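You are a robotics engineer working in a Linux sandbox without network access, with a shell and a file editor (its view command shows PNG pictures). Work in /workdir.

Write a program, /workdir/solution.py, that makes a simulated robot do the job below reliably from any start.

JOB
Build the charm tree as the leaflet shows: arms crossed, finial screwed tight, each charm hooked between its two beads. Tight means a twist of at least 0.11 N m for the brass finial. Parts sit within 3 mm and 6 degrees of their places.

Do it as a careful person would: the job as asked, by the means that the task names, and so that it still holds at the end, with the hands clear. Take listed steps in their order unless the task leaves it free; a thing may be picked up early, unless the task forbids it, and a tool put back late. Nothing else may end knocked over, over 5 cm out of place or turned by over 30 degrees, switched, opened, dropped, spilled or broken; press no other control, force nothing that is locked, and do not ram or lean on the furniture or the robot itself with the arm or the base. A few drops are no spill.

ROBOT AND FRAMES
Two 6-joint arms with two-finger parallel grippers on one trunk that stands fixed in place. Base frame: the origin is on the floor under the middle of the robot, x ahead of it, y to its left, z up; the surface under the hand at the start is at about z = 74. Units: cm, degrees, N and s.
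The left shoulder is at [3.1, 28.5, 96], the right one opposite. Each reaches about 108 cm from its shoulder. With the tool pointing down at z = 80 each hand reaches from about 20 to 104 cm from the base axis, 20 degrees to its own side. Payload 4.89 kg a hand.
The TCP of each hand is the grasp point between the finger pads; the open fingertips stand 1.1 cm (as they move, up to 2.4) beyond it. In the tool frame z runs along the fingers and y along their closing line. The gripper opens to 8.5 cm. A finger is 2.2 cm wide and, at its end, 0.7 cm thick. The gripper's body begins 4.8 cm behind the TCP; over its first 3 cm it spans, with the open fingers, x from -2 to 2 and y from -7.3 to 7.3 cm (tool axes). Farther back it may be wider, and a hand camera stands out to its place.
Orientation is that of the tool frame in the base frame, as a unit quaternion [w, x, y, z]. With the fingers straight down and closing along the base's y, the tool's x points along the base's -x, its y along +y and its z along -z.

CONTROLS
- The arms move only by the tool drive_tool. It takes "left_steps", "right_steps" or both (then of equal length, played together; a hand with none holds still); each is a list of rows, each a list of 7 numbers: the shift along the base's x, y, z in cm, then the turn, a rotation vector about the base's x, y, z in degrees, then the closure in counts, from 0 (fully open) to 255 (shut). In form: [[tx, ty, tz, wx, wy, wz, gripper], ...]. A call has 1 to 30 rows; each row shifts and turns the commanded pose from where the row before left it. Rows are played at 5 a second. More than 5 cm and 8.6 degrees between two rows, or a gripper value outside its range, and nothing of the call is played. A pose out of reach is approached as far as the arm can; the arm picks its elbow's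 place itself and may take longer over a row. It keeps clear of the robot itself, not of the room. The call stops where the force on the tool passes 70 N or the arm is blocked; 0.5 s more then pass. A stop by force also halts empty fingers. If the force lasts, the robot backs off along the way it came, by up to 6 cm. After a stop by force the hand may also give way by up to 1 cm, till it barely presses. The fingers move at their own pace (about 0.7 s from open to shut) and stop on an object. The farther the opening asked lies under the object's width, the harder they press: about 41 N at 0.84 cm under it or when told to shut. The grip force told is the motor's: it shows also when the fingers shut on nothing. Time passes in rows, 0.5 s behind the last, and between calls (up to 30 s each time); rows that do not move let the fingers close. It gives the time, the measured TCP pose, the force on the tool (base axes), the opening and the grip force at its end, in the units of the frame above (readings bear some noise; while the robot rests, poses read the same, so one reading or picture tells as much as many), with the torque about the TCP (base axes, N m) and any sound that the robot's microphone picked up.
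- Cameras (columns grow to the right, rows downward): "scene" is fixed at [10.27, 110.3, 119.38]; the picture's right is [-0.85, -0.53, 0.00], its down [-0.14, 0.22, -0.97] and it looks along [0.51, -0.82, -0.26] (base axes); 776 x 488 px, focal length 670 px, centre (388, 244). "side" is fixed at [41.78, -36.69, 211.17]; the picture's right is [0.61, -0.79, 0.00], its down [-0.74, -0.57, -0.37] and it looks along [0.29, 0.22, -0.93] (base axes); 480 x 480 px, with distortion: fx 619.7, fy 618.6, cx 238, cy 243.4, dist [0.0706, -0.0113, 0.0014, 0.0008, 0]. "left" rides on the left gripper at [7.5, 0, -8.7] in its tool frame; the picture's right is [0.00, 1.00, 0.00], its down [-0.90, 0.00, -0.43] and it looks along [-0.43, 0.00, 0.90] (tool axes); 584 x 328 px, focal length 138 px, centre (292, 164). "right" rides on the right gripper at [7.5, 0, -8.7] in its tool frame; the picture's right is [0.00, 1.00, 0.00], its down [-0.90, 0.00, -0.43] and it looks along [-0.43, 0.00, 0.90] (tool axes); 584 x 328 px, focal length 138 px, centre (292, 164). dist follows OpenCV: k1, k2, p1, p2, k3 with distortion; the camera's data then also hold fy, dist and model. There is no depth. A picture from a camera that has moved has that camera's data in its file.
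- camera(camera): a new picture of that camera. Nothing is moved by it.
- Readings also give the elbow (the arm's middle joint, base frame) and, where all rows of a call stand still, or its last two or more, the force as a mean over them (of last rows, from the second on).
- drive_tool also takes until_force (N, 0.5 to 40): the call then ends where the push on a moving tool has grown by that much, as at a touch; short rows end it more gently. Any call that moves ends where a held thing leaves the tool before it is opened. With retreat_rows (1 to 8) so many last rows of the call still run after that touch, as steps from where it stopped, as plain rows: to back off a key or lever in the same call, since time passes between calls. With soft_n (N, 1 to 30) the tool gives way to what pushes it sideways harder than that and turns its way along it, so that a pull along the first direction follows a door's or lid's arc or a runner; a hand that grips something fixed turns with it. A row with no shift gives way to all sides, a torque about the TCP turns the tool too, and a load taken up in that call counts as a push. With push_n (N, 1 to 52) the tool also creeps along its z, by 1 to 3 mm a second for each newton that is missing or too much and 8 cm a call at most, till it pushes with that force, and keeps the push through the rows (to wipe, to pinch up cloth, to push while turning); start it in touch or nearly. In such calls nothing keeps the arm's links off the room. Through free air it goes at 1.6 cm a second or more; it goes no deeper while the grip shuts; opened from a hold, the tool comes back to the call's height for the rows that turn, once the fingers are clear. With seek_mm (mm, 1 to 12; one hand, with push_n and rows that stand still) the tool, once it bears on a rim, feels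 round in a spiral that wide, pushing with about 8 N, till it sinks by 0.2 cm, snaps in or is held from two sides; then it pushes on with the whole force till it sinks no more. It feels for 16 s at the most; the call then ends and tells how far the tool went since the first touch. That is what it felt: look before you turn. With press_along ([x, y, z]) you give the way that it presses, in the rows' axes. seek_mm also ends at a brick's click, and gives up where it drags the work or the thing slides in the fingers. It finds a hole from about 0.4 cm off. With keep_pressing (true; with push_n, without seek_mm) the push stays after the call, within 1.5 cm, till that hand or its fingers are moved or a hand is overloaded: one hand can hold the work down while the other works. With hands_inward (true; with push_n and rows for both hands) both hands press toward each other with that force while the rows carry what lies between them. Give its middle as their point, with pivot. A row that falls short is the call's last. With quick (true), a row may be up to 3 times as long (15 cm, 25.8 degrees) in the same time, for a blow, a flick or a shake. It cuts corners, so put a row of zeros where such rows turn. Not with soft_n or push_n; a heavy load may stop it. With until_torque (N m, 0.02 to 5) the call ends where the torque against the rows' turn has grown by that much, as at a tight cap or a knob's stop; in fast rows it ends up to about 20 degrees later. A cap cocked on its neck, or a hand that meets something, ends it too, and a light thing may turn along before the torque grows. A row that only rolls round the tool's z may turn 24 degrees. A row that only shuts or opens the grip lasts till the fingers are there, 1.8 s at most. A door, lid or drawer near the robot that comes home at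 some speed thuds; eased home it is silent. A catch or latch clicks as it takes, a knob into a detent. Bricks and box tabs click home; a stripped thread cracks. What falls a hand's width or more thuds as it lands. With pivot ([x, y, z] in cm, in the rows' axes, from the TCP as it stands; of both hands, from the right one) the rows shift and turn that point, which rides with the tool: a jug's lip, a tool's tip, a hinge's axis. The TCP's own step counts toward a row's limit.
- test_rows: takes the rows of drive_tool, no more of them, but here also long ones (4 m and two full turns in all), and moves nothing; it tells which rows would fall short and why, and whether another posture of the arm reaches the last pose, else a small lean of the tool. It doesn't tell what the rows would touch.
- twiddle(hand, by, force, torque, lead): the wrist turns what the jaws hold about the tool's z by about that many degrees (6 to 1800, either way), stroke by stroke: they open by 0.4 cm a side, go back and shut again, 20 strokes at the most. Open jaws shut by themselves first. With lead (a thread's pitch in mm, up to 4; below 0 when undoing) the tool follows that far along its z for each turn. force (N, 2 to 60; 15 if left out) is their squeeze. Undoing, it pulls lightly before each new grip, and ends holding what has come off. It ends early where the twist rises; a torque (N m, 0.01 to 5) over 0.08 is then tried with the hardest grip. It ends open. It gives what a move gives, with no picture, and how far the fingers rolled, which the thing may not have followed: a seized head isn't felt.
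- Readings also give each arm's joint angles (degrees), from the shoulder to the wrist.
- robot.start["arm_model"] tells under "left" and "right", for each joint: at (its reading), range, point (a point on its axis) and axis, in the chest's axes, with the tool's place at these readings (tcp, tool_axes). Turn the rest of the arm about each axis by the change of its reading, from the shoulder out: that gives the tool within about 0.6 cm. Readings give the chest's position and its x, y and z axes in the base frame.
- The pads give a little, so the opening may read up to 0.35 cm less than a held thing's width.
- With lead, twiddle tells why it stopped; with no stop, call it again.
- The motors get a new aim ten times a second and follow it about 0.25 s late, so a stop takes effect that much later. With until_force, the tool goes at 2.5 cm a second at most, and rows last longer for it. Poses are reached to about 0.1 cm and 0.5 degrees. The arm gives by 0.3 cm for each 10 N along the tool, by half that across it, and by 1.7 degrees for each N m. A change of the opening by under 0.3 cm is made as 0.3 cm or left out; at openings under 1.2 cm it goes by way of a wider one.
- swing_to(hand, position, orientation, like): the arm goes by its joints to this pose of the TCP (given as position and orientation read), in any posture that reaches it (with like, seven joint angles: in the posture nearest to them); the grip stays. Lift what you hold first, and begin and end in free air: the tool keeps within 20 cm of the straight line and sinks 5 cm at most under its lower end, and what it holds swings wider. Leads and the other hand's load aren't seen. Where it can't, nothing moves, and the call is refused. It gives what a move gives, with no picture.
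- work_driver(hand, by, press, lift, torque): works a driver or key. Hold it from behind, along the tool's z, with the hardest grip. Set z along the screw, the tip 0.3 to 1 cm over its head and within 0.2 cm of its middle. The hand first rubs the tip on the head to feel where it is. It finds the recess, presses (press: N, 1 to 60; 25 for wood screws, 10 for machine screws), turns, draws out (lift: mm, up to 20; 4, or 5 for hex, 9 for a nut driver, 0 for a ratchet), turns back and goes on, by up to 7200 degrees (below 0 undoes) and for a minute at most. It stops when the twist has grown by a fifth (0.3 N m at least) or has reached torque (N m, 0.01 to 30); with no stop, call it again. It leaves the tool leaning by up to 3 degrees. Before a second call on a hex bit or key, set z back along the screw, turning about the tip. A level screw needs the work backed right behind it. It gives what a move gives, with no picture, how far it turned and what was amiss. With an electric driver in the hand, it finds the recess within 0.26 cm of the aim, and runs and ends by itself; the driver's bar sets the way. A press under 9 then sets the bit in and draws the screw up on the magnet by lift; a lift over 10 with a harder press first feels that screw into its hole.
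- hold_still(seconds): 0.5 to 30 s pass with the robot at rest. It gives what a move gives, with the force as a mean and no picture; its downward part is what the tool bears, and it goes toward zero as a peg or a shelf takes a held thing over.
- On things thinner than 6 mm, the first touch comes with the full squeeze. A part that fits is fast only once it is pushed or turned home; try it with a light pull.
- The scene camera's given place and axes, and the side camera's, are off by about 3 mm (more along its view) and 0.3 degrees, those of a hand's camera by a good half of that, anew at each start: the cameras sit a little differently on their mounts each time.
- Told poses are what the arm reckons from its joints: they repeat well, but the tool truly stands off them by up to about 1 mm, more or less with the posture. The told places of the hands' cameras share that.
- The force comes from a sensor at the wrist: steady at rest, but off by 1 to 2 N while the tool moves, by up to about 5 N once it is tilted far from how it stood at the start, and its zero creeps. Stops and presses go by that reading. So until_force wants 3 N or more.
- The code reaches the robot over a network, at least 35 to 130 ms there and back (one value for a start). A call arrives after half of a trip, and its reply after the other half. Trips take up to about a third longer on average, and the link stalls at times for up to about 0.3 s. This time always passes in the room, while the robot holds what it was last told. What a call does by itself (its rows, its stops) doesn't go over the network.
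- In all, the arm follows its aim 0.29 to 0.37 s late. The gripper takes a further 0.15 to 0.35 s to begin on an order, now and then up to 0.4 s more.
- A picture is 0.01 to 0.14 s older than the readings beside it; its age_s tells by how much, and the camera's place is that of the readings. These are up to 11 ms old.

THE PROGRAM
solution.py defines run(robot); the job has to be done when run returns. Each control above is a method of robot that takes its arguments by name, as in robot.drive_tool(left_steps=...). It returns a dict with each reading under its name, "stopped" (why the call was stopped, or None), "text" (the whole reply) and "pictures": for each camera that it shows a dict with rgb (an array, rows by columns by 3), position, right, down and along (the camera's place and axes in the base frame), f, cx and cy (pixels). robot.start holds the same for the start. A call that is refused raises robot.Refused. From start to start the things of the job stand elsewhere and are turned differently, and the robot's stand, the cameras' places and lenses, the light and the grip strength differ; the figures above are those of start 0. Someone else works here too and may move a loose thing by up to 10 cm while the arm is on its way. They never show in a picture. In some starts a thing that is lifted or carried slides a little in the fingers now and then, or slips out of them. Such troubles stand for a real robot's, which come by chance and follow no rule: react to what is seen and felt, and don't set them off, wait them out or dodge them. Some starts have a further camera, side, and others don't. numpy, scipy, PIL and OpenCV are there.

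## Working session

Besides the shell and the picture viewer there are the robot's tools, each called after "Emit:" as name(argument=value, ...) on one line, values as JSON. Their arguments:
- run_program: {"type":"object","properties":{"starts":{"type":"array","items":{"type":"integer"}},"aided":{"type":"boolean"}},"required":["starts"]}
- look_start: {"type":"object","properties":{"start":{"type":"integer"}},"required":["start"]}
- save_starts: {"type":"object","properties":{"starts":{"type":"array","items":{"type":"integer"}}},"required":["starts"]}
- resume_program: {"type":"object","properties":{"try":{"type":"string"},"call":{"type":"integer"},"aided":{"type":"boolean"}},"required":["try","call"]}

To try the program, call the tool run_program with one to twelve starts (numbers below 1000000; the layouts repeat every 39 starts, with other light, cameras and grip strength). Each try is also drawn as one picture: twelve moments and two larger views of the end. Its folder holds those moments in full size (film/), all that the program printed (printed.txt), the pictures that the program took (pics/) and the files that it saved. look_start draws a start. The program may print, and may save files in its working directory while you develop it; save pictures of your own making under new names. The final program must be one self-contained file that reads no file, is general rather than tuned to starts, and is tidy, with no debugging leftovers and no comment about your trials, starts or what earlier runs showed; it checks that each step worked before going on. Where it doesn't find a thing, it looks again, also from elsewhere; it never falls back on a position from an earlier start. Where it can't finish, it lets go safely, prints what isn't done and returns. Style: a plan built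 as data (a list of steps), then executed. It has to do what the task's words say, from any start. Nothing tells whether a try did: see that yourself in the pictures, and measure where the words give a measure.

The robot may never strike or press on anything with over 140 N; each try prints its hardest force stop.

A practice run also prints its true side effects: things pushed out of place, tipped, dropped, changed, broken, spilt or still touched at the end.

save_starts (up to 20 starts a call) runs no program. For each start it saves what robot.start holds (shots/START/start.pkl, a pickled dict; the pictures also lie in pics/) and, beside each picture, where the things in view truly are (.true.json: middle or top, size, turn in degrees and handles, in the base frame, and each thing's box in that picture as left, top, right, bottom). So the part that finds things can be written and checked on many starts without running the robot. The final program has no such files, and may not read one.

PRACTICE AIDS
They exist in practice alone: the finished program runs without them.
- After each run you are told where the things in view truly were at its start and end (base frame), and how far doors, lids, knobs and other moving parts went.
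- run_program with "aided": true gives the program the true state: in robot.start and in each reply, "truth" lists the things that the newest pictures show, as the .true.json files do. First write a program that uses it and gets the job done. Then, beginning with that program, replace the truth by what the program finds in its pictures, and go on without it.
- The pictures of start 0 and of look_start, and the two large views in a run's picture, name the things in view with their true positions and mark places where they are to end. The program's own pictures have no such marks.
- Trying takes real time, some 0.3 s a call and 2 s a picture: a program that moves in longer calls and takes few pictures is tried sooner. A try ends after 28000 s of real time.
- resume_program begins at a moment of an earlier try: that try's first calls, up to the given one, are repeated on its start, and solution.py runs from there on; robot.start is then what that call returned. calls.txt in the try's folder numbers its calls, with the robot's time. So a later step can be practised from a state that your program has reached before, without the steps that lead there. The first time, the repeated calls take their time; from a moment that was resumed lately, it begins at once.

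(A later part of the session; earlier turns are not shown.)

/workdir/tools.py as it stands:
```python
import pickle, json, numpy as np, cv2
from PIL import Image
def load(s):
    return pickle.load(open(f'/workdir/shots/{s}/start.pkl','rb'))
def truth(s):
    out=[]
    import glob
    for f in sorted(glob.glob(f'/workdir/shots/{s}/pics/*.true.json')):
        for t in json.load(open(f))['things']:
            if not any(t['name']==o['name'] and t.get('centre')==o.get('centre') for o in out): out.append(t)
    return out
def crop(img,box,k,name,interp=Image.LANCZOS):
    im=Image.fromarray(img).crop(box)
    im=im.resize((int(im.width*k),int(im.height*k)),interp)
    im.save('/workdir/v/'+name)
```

View /workdir/v/a.png

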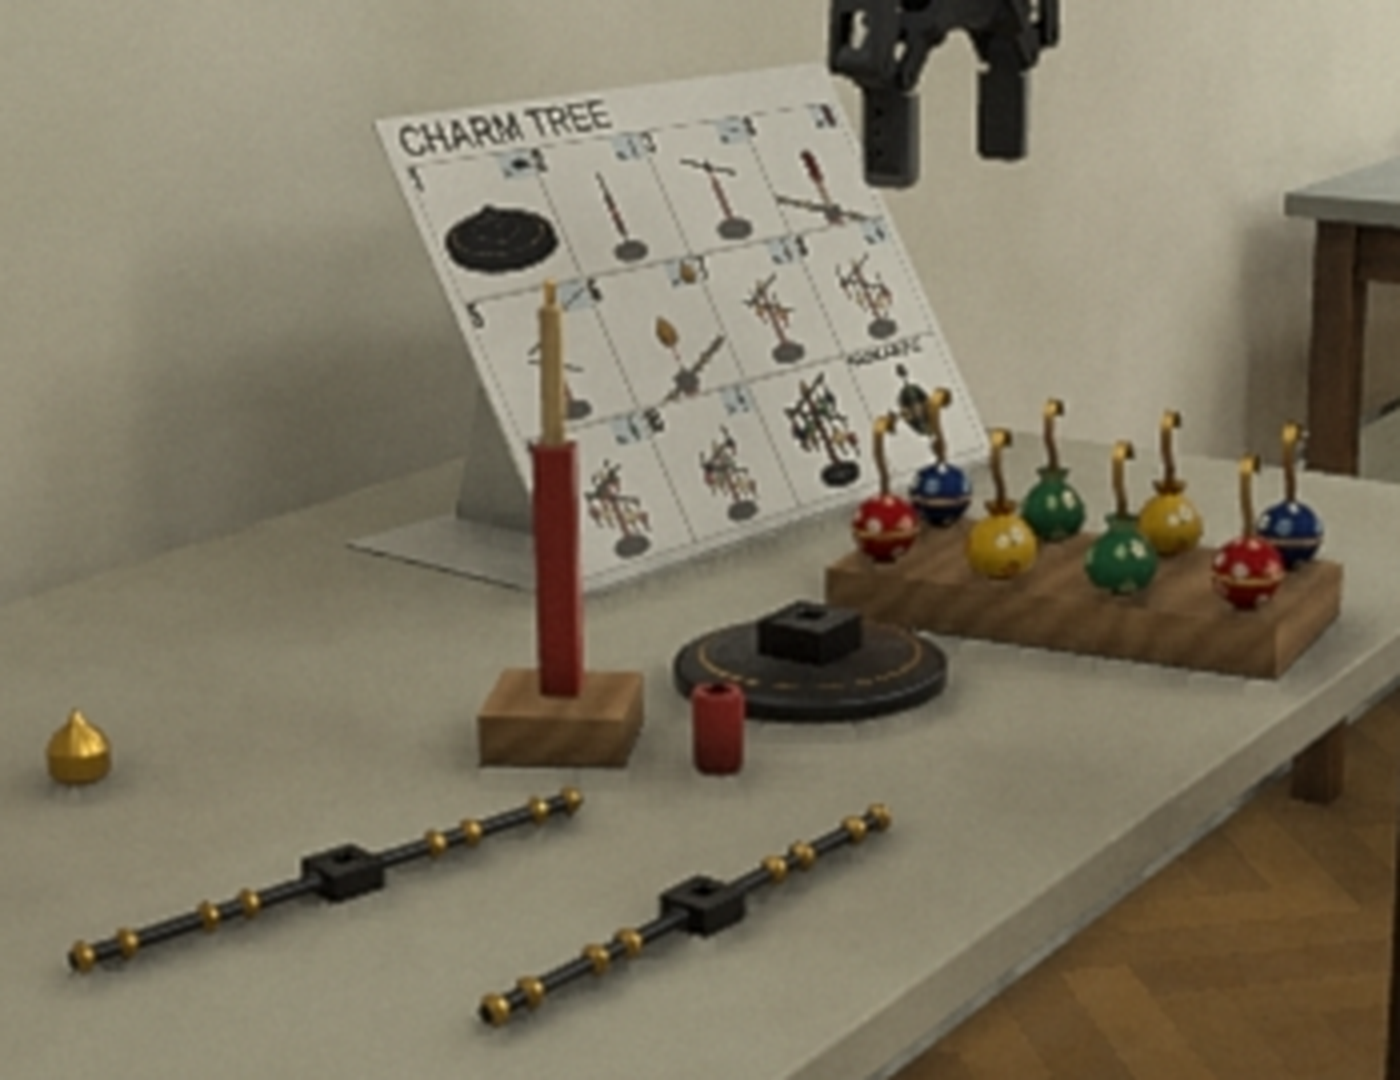

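View /workdir/v/b.png

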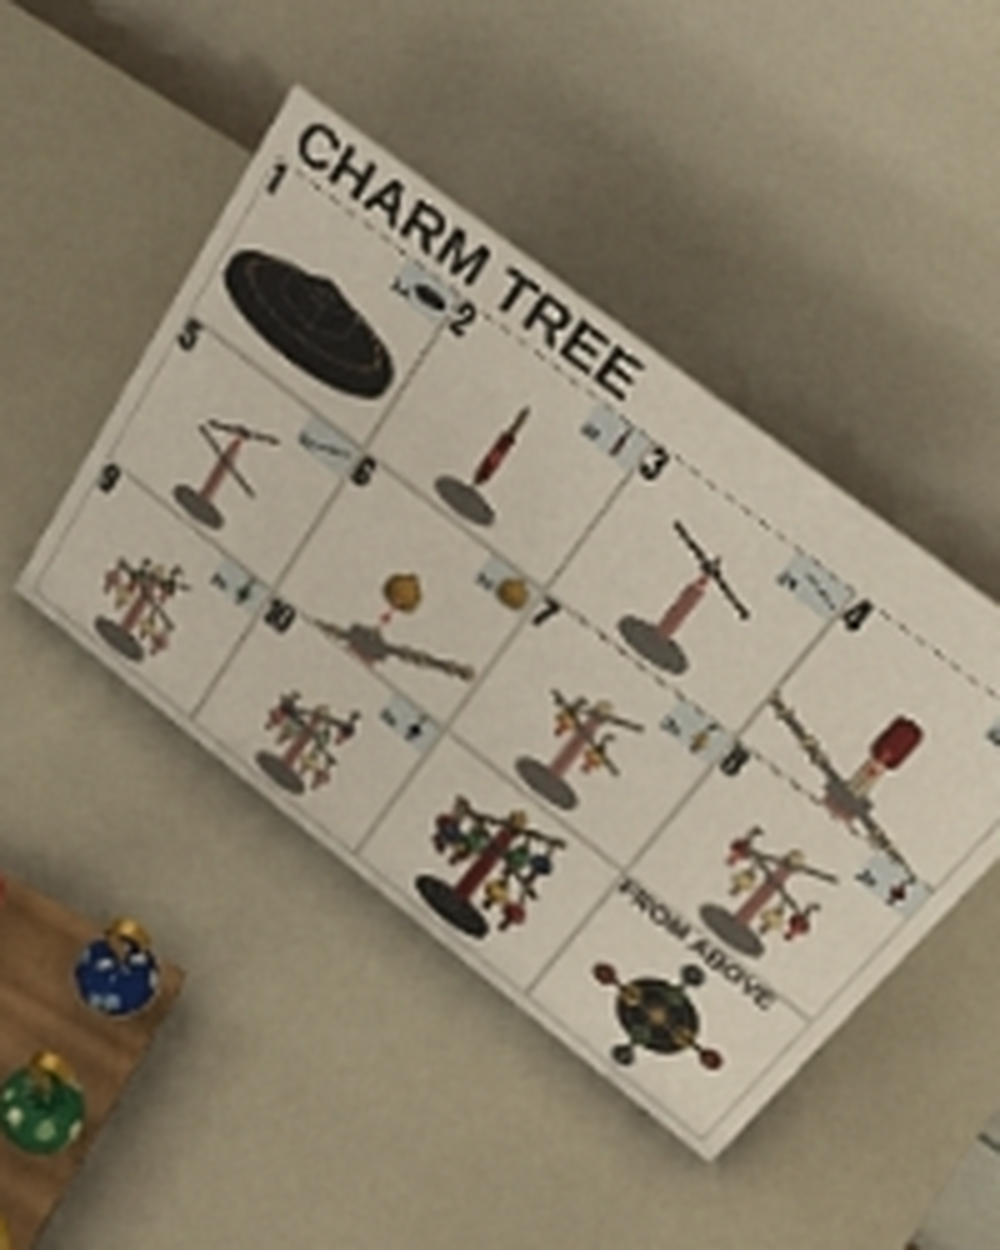

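```bash
cd /workdir; python3 -c "
from tools import *
for part in range(5):
    W=Image.new('RGB',(480*4,480*2))
    for i in range(8):
        s=part*8+i
        if s>38: break
        d=load(s)
        im=d['pictures']['side']['rgb'].copy()
        cv2.putText(im,str(s),(5,25),0,0.9,(255,255,0),2)
        W.paste(Image.fromarray(im),((i%4)*480,(i//4)*480))
    W.save(f'v/side{part}.png')
for s in range(39):
    print('---',s)
    print('; '.join(f\"{t['name'][:14]} {t.get('centre')} {t.get('yaw')}\" for t in truth(s) if 'charm' not in t['name'] or 'block' in t['name']), len(truth(s)))
"
```

```text
--- 0
round black fo [82.2, -1.1, 75.8] -90.0; red mast [87.4, 13.2, 85.8] -62.0; beaded arm [69.3, 27.1, 74.7] -95.0; beaded arm [84.3, 32.4, 74.7] -104.0; red spacer [78.8, 12.2, 76.0] 34.0; brass finial [103.8, 29.1, 75.7] -91.0; mast block [87.4, 13.2, 75.3] -62.0; charm block [75.1, -18.6, 75.5] -83.0 16
--- 1
round black fo [88.4, -7.8, 75.8] 42.0; red mast [107.4, 11.3, 85.8] -97.0; beaded arm [69.7, 17.1, 74.7] -83.0; beaded arm [84.0, 19.4, 74.7] -99.0; red spacer [93.5, 12.9, 76.0] -145.0; brass finial [96.2, 19.1, 75.7] 74.0 14
--- 2
round black fo [79.0, -2.8, 75.8] -82.0; red mast [92.1, 13.5, 85.8] -113.0; beaded arm [67.8, 21.5, 74.7] 90.0; beaded arm [75.1, 26.6, 74.7] -87.0; red spacer [83.1, 20.0, 76.0] 144.0; brass finial [87.3, 27.4, 75.7] -84.0; charm block [74.5, -22.2, 75.5] -98.0; mast block [92.1, 13.5, 75.3] -113.0 16
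--- 3
round black fo [81.6, -0.8, 75.8] -124.0; red mast [104.3, 12.6, 85.8] -81.0; beaded arm [82.3, 29.6, 74.7] -83.0; beaded arm [72.7, 31.1, 74.7] -92.0; red spacer [102.1, 22.6, 76.0] 174.0; brass finial [93.5, 28.6, 75.7] -95.0; charm block [80.0, -21.2, 75.5] -94.0 15
--- 4
round black fo [79.6, 2.1, 75.8] -162.0; red mast [107.7, 14.3, 85.8] -87.0; beaded arm [69.8, 28.7, 74.7] -85.0; beaded arm [77.8, 31.2, 74.7] -103.0; red spacer [100.7, 24.3, 76.0] -157.0; brass finial [86.5, 33.9, 75.7] -97.0; charm block [84.1, -23.8, 75.5] -96.0 15
--- 5
round black fo [65.3, 1.4, 75.8] 32.0; red mast [86.5, 10.8, 85.8] -113.0; beaded arm [68.2, 26.4, 74.7] 87.0; beaded arm [79.0, 32.1, 74.7] -91.0; red spacer [62.2, 14.7, 76.0] 114.0; brass finial [104.0, 24.2, 75.7] -58.0; charm block [76.3, -22.1, 75.5] -69.0; mast block [86.5, 10.8, 75.3] -113.0 16
--- 6
round black fo [77.7, 11.9, 75.8] -82.0; red mast [98.9, 23.5, 85.8] -112.0; beaded arm [80.8, 47.2, 74.7] -87.0; beaded arm [67.7, 38.8, 74.7] -77.0; red spacer [108.3, 38.7, 76.0] 30.0; brass finial [88.2, 35.2, 75.7] -66.0; charm block [80.4, -10.0, 75.5] -60.0; mast block [98.9, 23.5, 75.3] -112.0 16
--- 7
round black fo [85.8, 9.9, 75.8] 108.0; red mast [88.0, 27.1, 85.8] -97.0; beaded arm [66.2, 35.1, 74.7] -104.0; beaded arm [76.4, 41.2, 74.7] -92.0; red spacer [82.3, 50.2, 76.0] -139.0; brass finial [82.3, 38.6, 75.7] -83.0; charm block [80.5, -14.2, 75.5] -100.0; mast block [88.0, 27.1, 75.3] -97.0 16
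--- 8
round black fo [70.4, 5.0, 75.8] -75.0; red mast [98.7, 19.6, 85.8] -106.0; beaded arm [68.3, 32.4, 74.7] -97.0; beaded arm [84.3, 24.2, 74.7] -81.0; red spacer [91.9, 45.1, 76.0] 16.0; brass finial [100.7, 31.3, 75.7] 80.0; charm block [80.3, -13.7, 75.5] -94.0; mast block [98.7, 19.6, 75.3] -106.0 16
--- 9
round black fo [90.9, 10.8, 75.8] -7.0; red mast [93.3, 29.4, 85.8] -119.0; beaded arm [74.5, 32.1, 74.7] -92.0; beaded arm [83.2, 37.2, 74.7] -84.0; red spacer [73.6, 8.5, 76.0] -49.0; brass finial [104.4, 45.0, 75.7] -107.0; mast block [93.3, 29.4, 75.3] -119.0; charm block [80.0, -10.4, 75.5] -97.0 16
--- 10
round black fo [86.2, -1.9, 75.8] 123.0; red mast [103.6, 7.3, 85.8] -87.0; beaded arm [75.8, 24.1, 74.7] -86.0; beaded arm [81.9, 26.4, 74.7] -93.0; red spacer [95.7, 35.7, 76.0] 35.0; brass finial [96.2, 24.3, 75.7] -72.0; charm block [87.9, -27.8, 75.5] -73.0 15
--- 11
round black fo [77.8, -3.7, 75.8] -5.0; red mast [97.3, 14.3, 85.8] -107.0; beaded arm [67.5, 28.0, 74.7] -98.0; beaded arm [73.9, 27.3, 74.7] -89.0; red spacer [79.3, 32.7, 76.0] -8.0; brass finial [96.4, 31.9, 75.7] -103.0; charm block [77.1, -29.0, 75.5] -99.0 15
--- 12
round black fo [76.1, 4.1, 75.8] 81.0; red mast [95.4, 16.2, 85.8] -80.0; beaded arm [67.2, 30.8, 74.7] -88.0; beaded arm [76.1, 28.8, 74.7] -85.0; red spacer [83.0, 18.1, 76.0] -170.0; brass finial [82.1, 29.0, 75.7] -102.0; charm block [79.8, -13.9, 75.5] -86.0 15
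--- 13
round black fo [82.9, -4.5, 75.8] -37.0; red mast [102.4, 14.6, 85.8] -73.0; beaded arm [73.5, 24.8, 74.7] -91.0; beaded arm [79.8, 25.1, 74.7] -87.0; red spacer [110.6, 23.9, 76.0] 37.0; brass finial [93.4, 21.0, 75.7] -57.0; charm block [86.6, -29.4, 75.5] -86.0 15
--- 14
round black fo [76.1, 9.1, 75.8] 91.0; red mast [92.9, 36.9, 85.8] -103.0; beaded arm [72.2, 41.4, 74.7] -106.0; beaded arm [83.6, 42.3, 74.7] -80.0; red spacer [99.4, 16.9, 76.0] 16.0; brass finial [104.5, 38.3, 75.7] -113.0; charm block [79.3, -12.7, 75.5] -93.0; mast block [92.9, 36.9, 75.3] -103.0 16
--- 15
round black fo [73.9, 2.1, 75.8] 80.0; red mast [88.9, 15.1, 85.8] -78.0; beaded arm [68.9, 29.1, 74.7] -86.0; beaded arm [79.3, 28.2, 74.7] -101.0; red spacer [93.4, 0.9, 76.0] 36.0; brass finial [89.9, 28.6, 75.7] -156.0; mast block [88.9, 15.1, 75.3] -78.0; charm block [78.7, -24.0, 75.5] -64.0 16
--- 16
round black fo [69.8, -1.1, 75.8] 99.0; red mast [85.5, 18.6, 85.8] -82.0; beaded arm [65.2, 26.1, 74.7] -97.0; beaded arm [74.7, 28.1, 74.7] -84.0; red spacer [93.2, 38.7, 76.0] -175.0; brass finial [81.3, 31.0, 75.7] -35.0; charm block [76.3, -23.2, 75.5] -87.0; mast block [85.5, 18.6, 75.3] -82.0 16
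--- 17
round black fo [74.2, -1.5, 75.8] 145.0; red mast [100.2, 24.8, 85.8] -71.0; beaded arm [68.3, 26.1, 74.7] -95.0; beaded arm [76.8, 24.7, 74.7] -98.0; red spacer [88.3, 29.4, 76.0] 50.0; brass finial [86.9, 21.7, 75.7] -74.0; charm block [77.6, -23.3, 75.5] -97.0 15
--- 18
round black fo [70.3, 7.6, 75.8] -175.0; red mast [97.6, 18.1, 85.8] -111.0; beaded arm [67.6, 36.8, 74.7] -96.0; beaded arm [75.2, 32.7, 74.7] -94.0; red spacer [89.9, 33.7, 76.0] 6.0; brass finial [96.9, 41.4, 75.7] -73.0; charm block [78.6, -9.5, 75.5] -94.0 15
--- 19
round black fo [72.6, 9.8, 75.8] 84.0; red mast [99.5, 24.0, 85.8] -112.0; beaded arm [80.4, 32.8, 74.7] -91.0; beaded arm [74.5, 36.8, 74.7] -91.0; red spacer [101.8, 39.8, 76.0] -1.0; brass finial [90.0, 31.4, 75.7] -68.0; charm block [77.1, -10.7, 75.5] -97.0; mast block [99.5, 24.0, 75.3] -112.0 16
--- 20
round black fo [81.4, -1.8, 75.8] 36.0; red mast [91.4, 15.4, 85.8] -98.0; beaded arm [67.9, 30.5, 74.7] 87.0; beaded arm [75.2, 28.1, 74.7] -101.0; red spacer [95.0, 35.8, 76.0] 19.0; brass finial [89.1, 26.9, 75.7] -75.0; charm block [78.7, -27.7, 75.5] -106.0 15
--- 21
round black fo [81.1, 9.9, 75.8] -101.0; red mast [93.9, 29.8, 85.8] -100.0; beaded arm [71.4, 36.4, 74.7] -81.0; beaded arm [83.9, 37.2, 74.7] -82.0; red spacer [101.4, 15.8, 76.0] 63.0; brass finial [108.1, 30.8, 75.7] 113.0; charm block [81.7, -13.0, 75.5] -75.0; mast block [93.9, 29.8, 75.3] -100.0 16
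--- 22
round black fo [80.2, -0.1, 75.8] -2.0; red mast [94.5, 22.6, 85.8] -66.0; beaded arm [64.9, 25.9, 74.7] -82.0; beaded arm [74.8, 31.5, 74.7] -83.0; red spacer [86.3, 20.6, 76.0] 48.0; brass finial [94.5, 35.9, 75.7] -142.0; charm block [76.7, -21.6, 75.5] -108.0 15
--- 23
round black fo [77.8, 10.5, 75.8] 54.0; red mast [98.4, 29.2, 85.8] -91.0; beaded arm [81.6, 47.2, 74.7] -95.0; beaded arm [71.5, 35.1, 74.7] -106.0; red spacer [89.2, 30.8, 76.0] 24.0; brass finial [102.8, 39.7, 75.7] -123.0; charm block [80.7, -14.0, 75.5] -98.0 15
--- 24
round black fo [86.0, 0.0, 75.8] -81.0; red mast [107.4, 11.3, 85.8] -69.0; beaded arm [73.0, 33.7, 74.7] -83.0; beaded arm [81.4, 31.8, 74.7] -91.0; red spacer [92.0, 20.0, 76.0] -90.0; brass finial [91.0, 37.1, 75.7] -63.0 14
--- 25
round black fo [77.1, 3.7, 75.8] -77.0; red mast [103.7, 23.4, 85.8] -62.0; beaded arm [65.6, 35.1, 74.7] -102.0; beaded arm [77.2, 26.6, 74.7] -113.0; red spacer [89.5, 10.8, 76.0] -125.0; brass finial [87.8, 40.7, 75.7] -88.0; charm block [79.1, -19.7, 75.5] -81.0 15
--- 26
round black fo [84.6, -9.0, 75.8] -39.0; red mast [100.1, 14.8, 85.8] -89.0; beaded arm [68.2, 15.2, 74.7] -93.0; beaded arm [86.0, 23.5, 74.7] -90.0; red spacer [78.1, 15.4, 76.0] 10.0; brass finial [95.6, 28.0, 75.7] -83.0; charm block [76.0, -27.9, 75.5] -91.0 15
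--- 27
round black fo [84.4, 4.0, 75.8] 96.0; red mast [93.2, 23.9, 85.8] -61.0; beaded arm [69.1, 34.1, 74.7] 87.0; beaded arm [75.3, 26.4, 74.7] -96.0; red spacer [66.7, 10.3, 76.0] -33.0; brass finial [84.6, 27.8, 75.7] -117.0; charm block [75.6, -16.7, 75.5] -84.0; mast block [93.2, 23.9, 75.3] -61.0 16
--- 28
round black fo [86.0, 2.5, 75.8] 16.0; red mast [90.4, 31.6, 85.8] -107.0; beaded arm [73.1, 35.7, 74.7] -88.0; beaded arm [79.6, 29.0, 74.7] -89.0; red spacer [71.4, 6.4, 76.0] 133.0; brass finial [98.3, 33.6, 75.7] -85.0; charm block [81.4, -18.8, 75.5] -106.0 15
--- 29
round black fo [78.0, 10.7, 75.8] -170.0; red mast [93.6, 25.6, 85.8] -117.0; beaded arm [64.6, 22.7, 74.7] -80.0; beaded arm [81.3, 38.2, 74.7] -91.0; red spacer [102.2, 39.9, 76.0] 22.0; brass finial [86.6, 34.9, 75.7] -58.0; charm block [76.5, -11.9, 75.5] -107.0 15
--- 30
round black fo [85.4, 2.9, 75.8] 79.0; red mast [93.6, 25.5, 85.8] -59.0; beaded arm [65.4, 29.0, 74.7] -98.0; beaded arm [77.7, 29.7, 74.7] -90.0; red spacer [70.2, 11.8, 76.0] 38.0; brass finial [85.0, 39.1, 75.7] 2.0; mast block [93.6, 25.5, 75.3] -59.0; charm block [80.6, -21.9, 75.5] -98.0 16
--- 31
round black fo [82.0, -4.5, 75.8] -148.0; red mast [101.1, 6.3, 85.8] -99.0; beaded arm [71.0, 25.2, 74.7] -82.0; beaded arm [79.9, 23.0, 74.7] -79.0; red spacer [88.0, 27.5, 76.0] -32.0; brass finial [107.1, 27.9, 75.7] 106.0; charm block [80.9, -28.7, 75.5] -77.0 15
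--- 32
round black fo [90.5, 10.1, 75.8] -174.0; red mast [82.6, 24.4, 85.8] -97.0; beaded arm [67.5, 28.2, 74.7] -96.0; beaded arm [73.8, 25.6, 74.7] -89.0; red spacer [93.7, 31.4, 76.0] -17.0; brass finial [86.4, 37.0, 75.7] -178.0; mast block [82.6, 24.4, 75.3] -97.0; charm block [77.5, -16.3, 75.5] -123.0 16
--- 33
round black fo [76.8, 4.0, 75.8] 70.0; red mast [103.1, 16.9, 85.8] -105.0; beaded arm [70.1, 34.2, 74.7] -86.0; beaded arm [84.7, 29.5, 74.7] -70.0; red spacer [93.5, 34.5, 76.0] -78.0; brass finial [98.3, 26.4, 75.7] -13.0; charm block [76.7, -21.6, 75.5] -60.0 15
--- 34
round black fo [72.3, 7.7, 75.8] 96.0; red mast [98.2, 18.2, 85.8] -62.0; beaded arm [66.2, 39.4, 74.7] -109.0; beaded arm [78.1, 35.2, 74.7] -84.0; red spacer [93.9, 28.2, 76.0] 1.0; brass finial [84.6, 40.8, 75.7] -117.0; charm block [79.0, -14.0, 75.5] -84.0 15
--- 35
round black fo [80.8, 5.5, 75.8] -83.0; red mast [95.5, 21.0, 85.8] -56.0; beaded arm [66.3, 20.0, 74.7] -91.0; beaded arm [72.1, 30.9, 74.7] -94.0; red spacer [83.7, 29.4, 76.0] 93.0; brass finial [82.8, 24.3, 75.7] 116.0; charm block [79.2, -19.0, 75.5] -61.0 15
--- 36
round black fo [77.9, -4.9, 75.8] 127.0; red mast [93.8, 19.4, 85.8] -79.0; beaded arm [64.1, 15.7, 74.7] -92.0; beaded arm [79.9, 27.1, 74.7] -95.0; red spacer [91.7, 40.6, 76.0] 95.0; brass finial [88.4, 28.1, 75.7] -128.0; charm block [79.9, -26.5, 75.5] -100.0; mast block [93.8, 19.4, 75.3] -79.0 16
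--- 37
round black fo [80.6, 2.1, 75.8] -122.0; red mast [86.2, 19.4, 85.8] -82.0; beaded arm [63.9, 25.1, 74.7] -90.0; beaded arm [74.6, 32.5, 74.7] -79.0; red spacer [69.6, 16.2, 76.0] 88.0; brass finial [97.7, 22.0, 75.7] -74.0; charm block [80.4, -20.0, 75.5] -94.0; mast block [86.2, 19.4, 75.3] -82.0 16
--- 38
round black fo [79.5, 2.3, 75.8] 27.0; red mast [83.5, 23.8, 85.8] -64.0; beaded arm [65.5, 31.2, 74.7] -87.0; beaded arm [73.7, 31.2, 74.7] -87.0; red spacer [103.1, 12.2, 76.0] 0.0; brass finial [103.4, 30.3, 75.7] -92.0; charm block [75.8, -23.3, 75.5] -64.0; mast block [83.5, 23.8, 75.3] -64.0 16
```

View /workdir/v/side0.png

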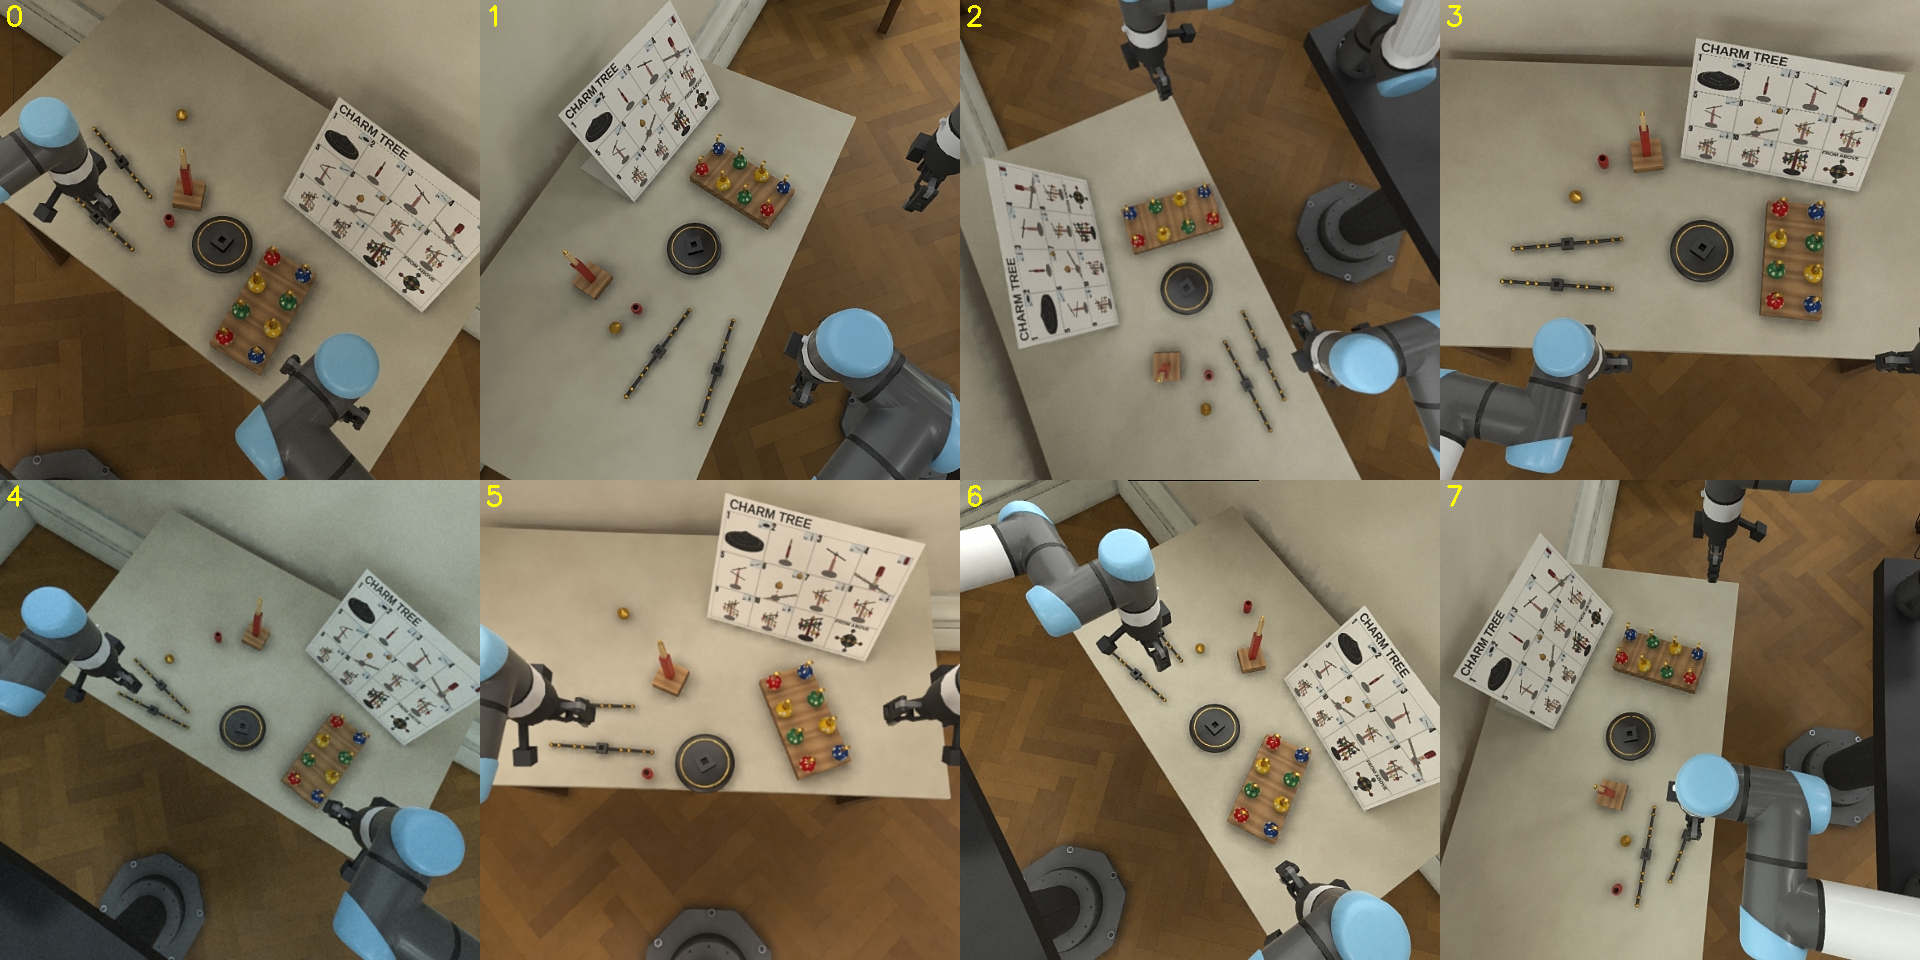

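View /workdir/v/side1.png

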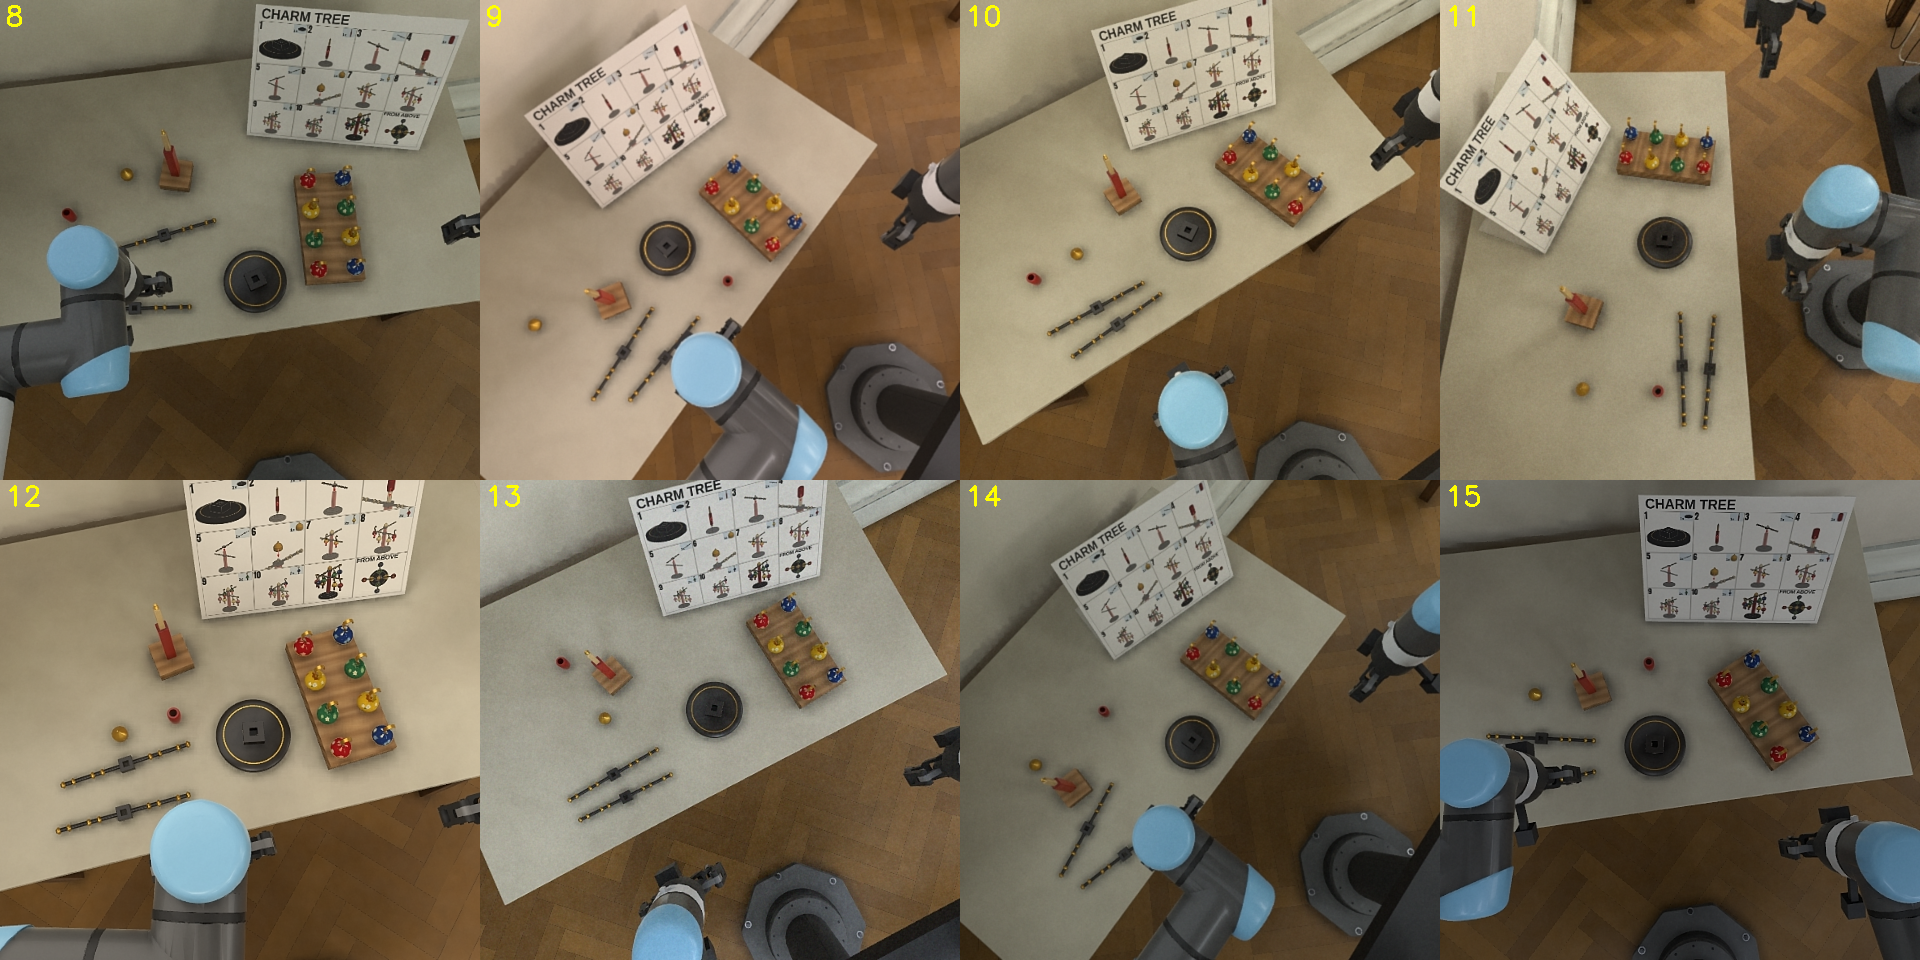

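View /workdir/v/side2.png

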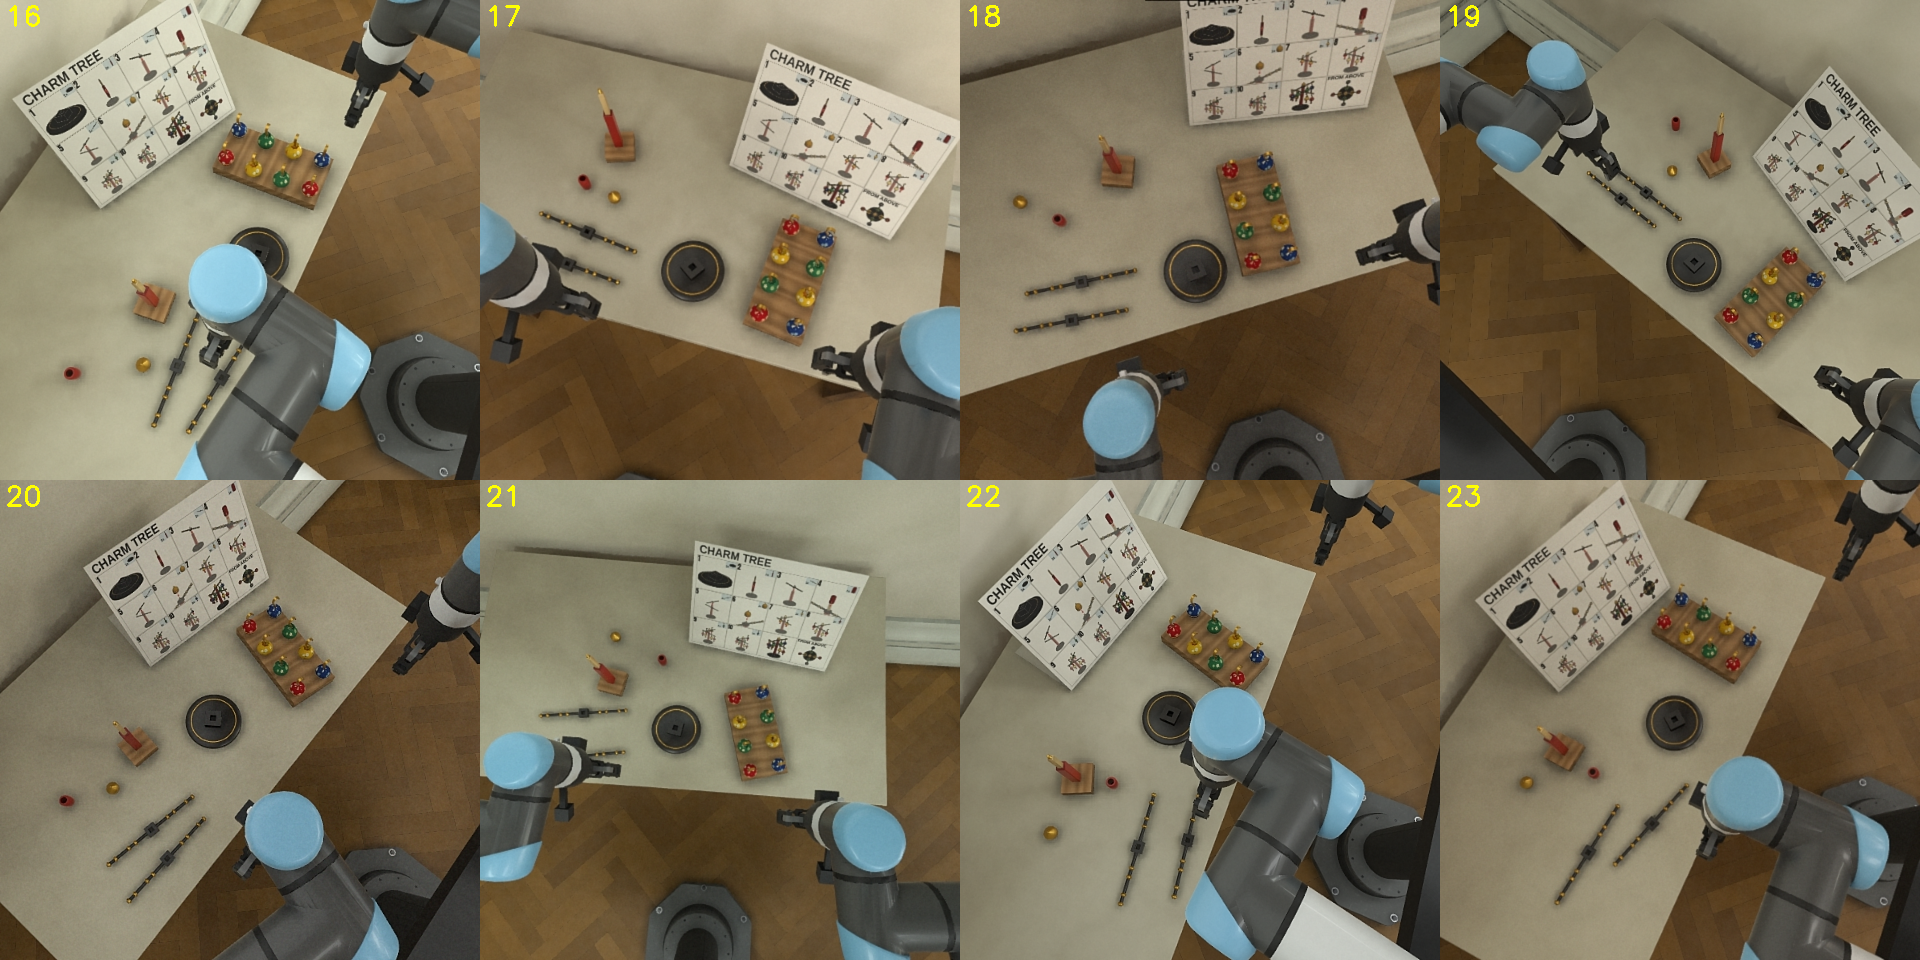

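View /workdir/v/side3.png

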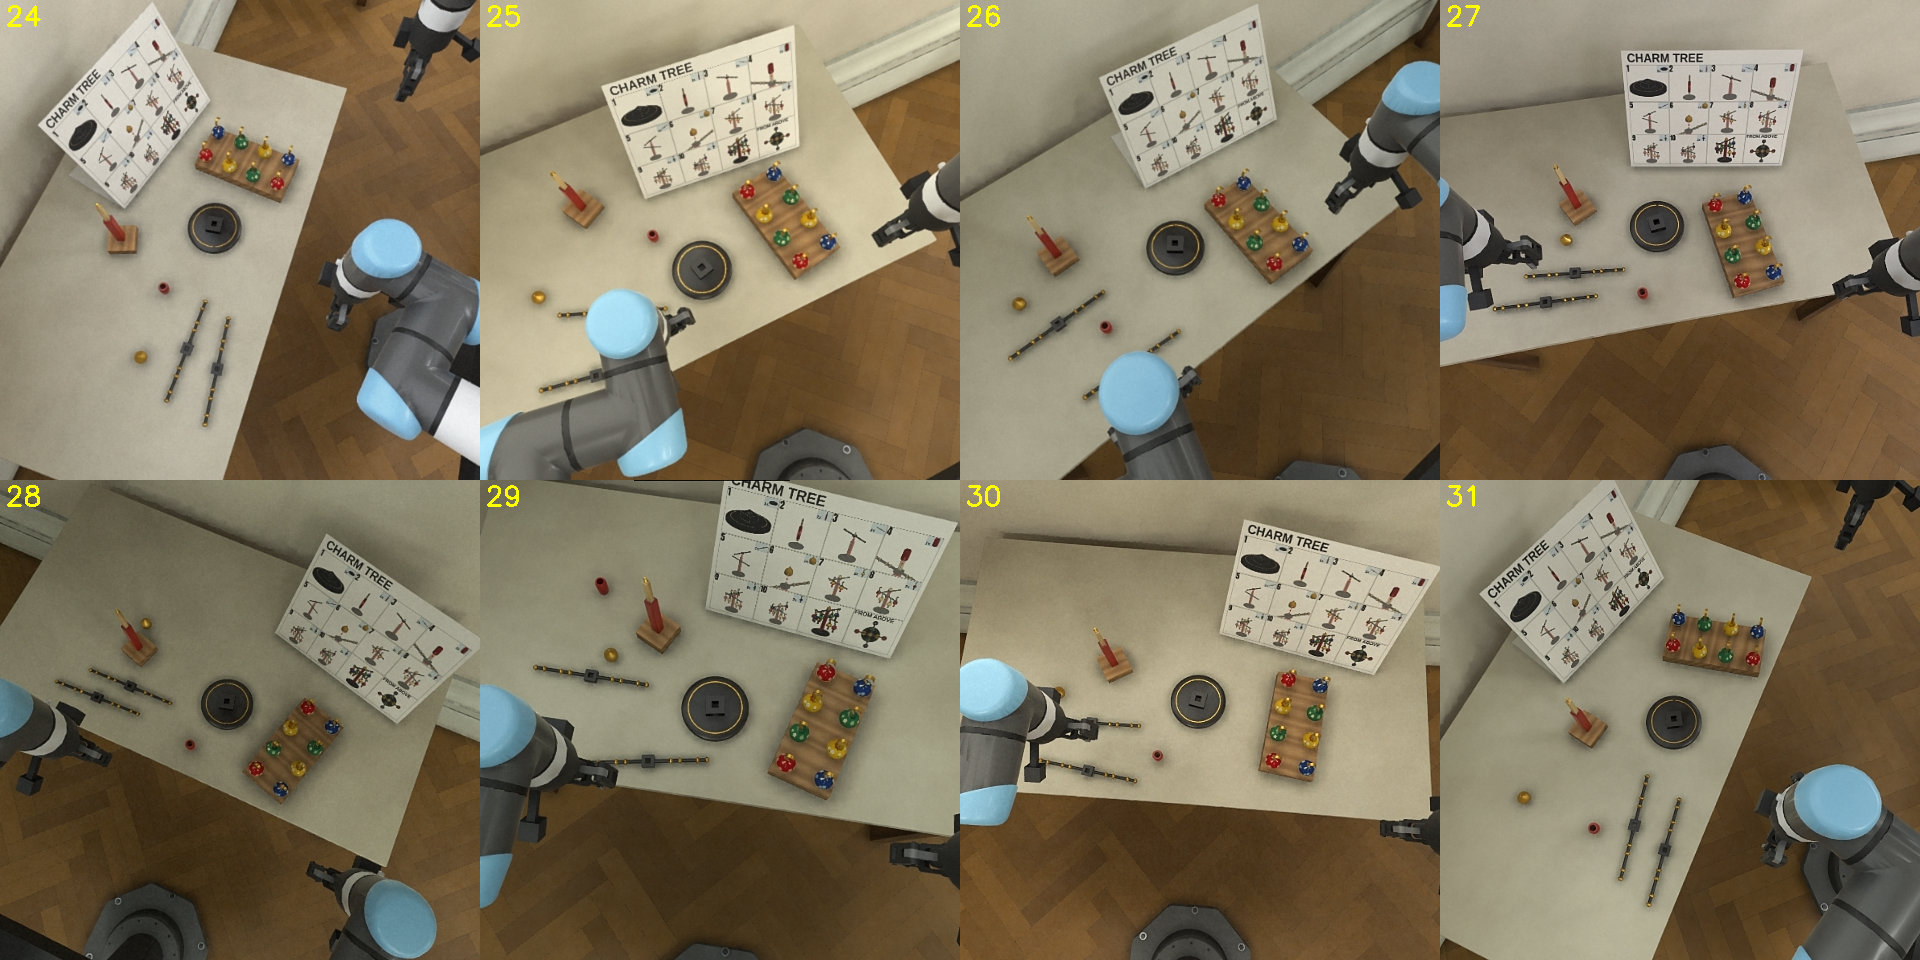

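View /workdir/v/side4.png

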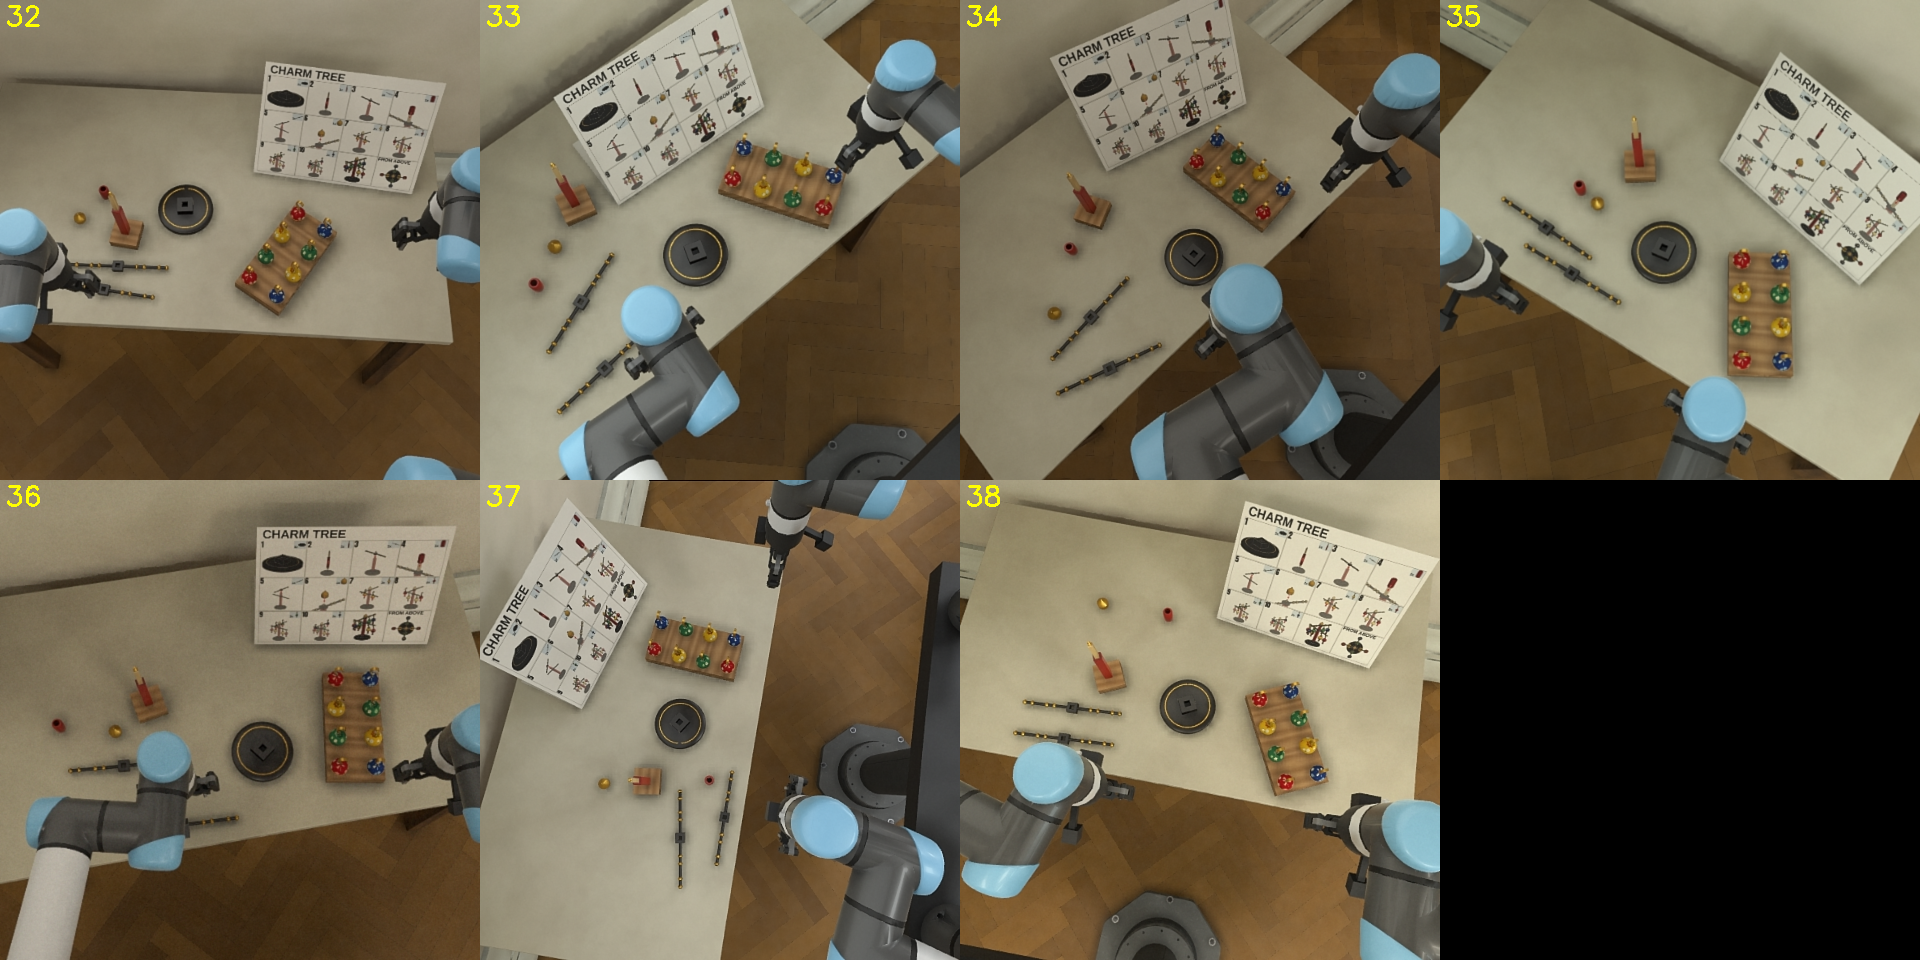

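```bash
cd /workdir; python3 -c "
from tools import *
for s in [3,7,9,29,33,38]:
    d=load(s)
    T=json.load(open(f'shots/{s}/pics/000_scene.true.json'))['things']
    b=np.array([t['box'] for t in T if 'charm' in t['name']])
    box=(b[:,0].min()-10,b[:,1].min()-10,b[:,2].max()+10,b[:,3].max()+10)
    print(s,box)
    crop(d['pictures']['scene']['rgb'],box,6,f'c{s}.png')
W=Image.new('RGB',(776*2,488*2))
for i,s in enumerate([3,7,9,29]):
    W.paste(Image.fromarray(load(s)['pictures']['scene']['rgb']),((i%2)*776,(i//2)*488))
W.save('v/a.png')
"
```

```text
3 (np.int64(307), np.int64(293), np.int64(597), np.int64(478))
7 (np.int64(321), np.int64(274), np.int64(619), np.int64(476))
9 (np.int64(271), np.int64(297), np.int64(569), np.int64(489))
29 (np.int64(310), np.int64(297), np.int64(593), np.int64(472))
33 (np.int64(289), np.int64(263), np.int64(571), np.int64(498))
38 (np.int64(286), np.int64(271), np.int64(539), np.int64(498))
```

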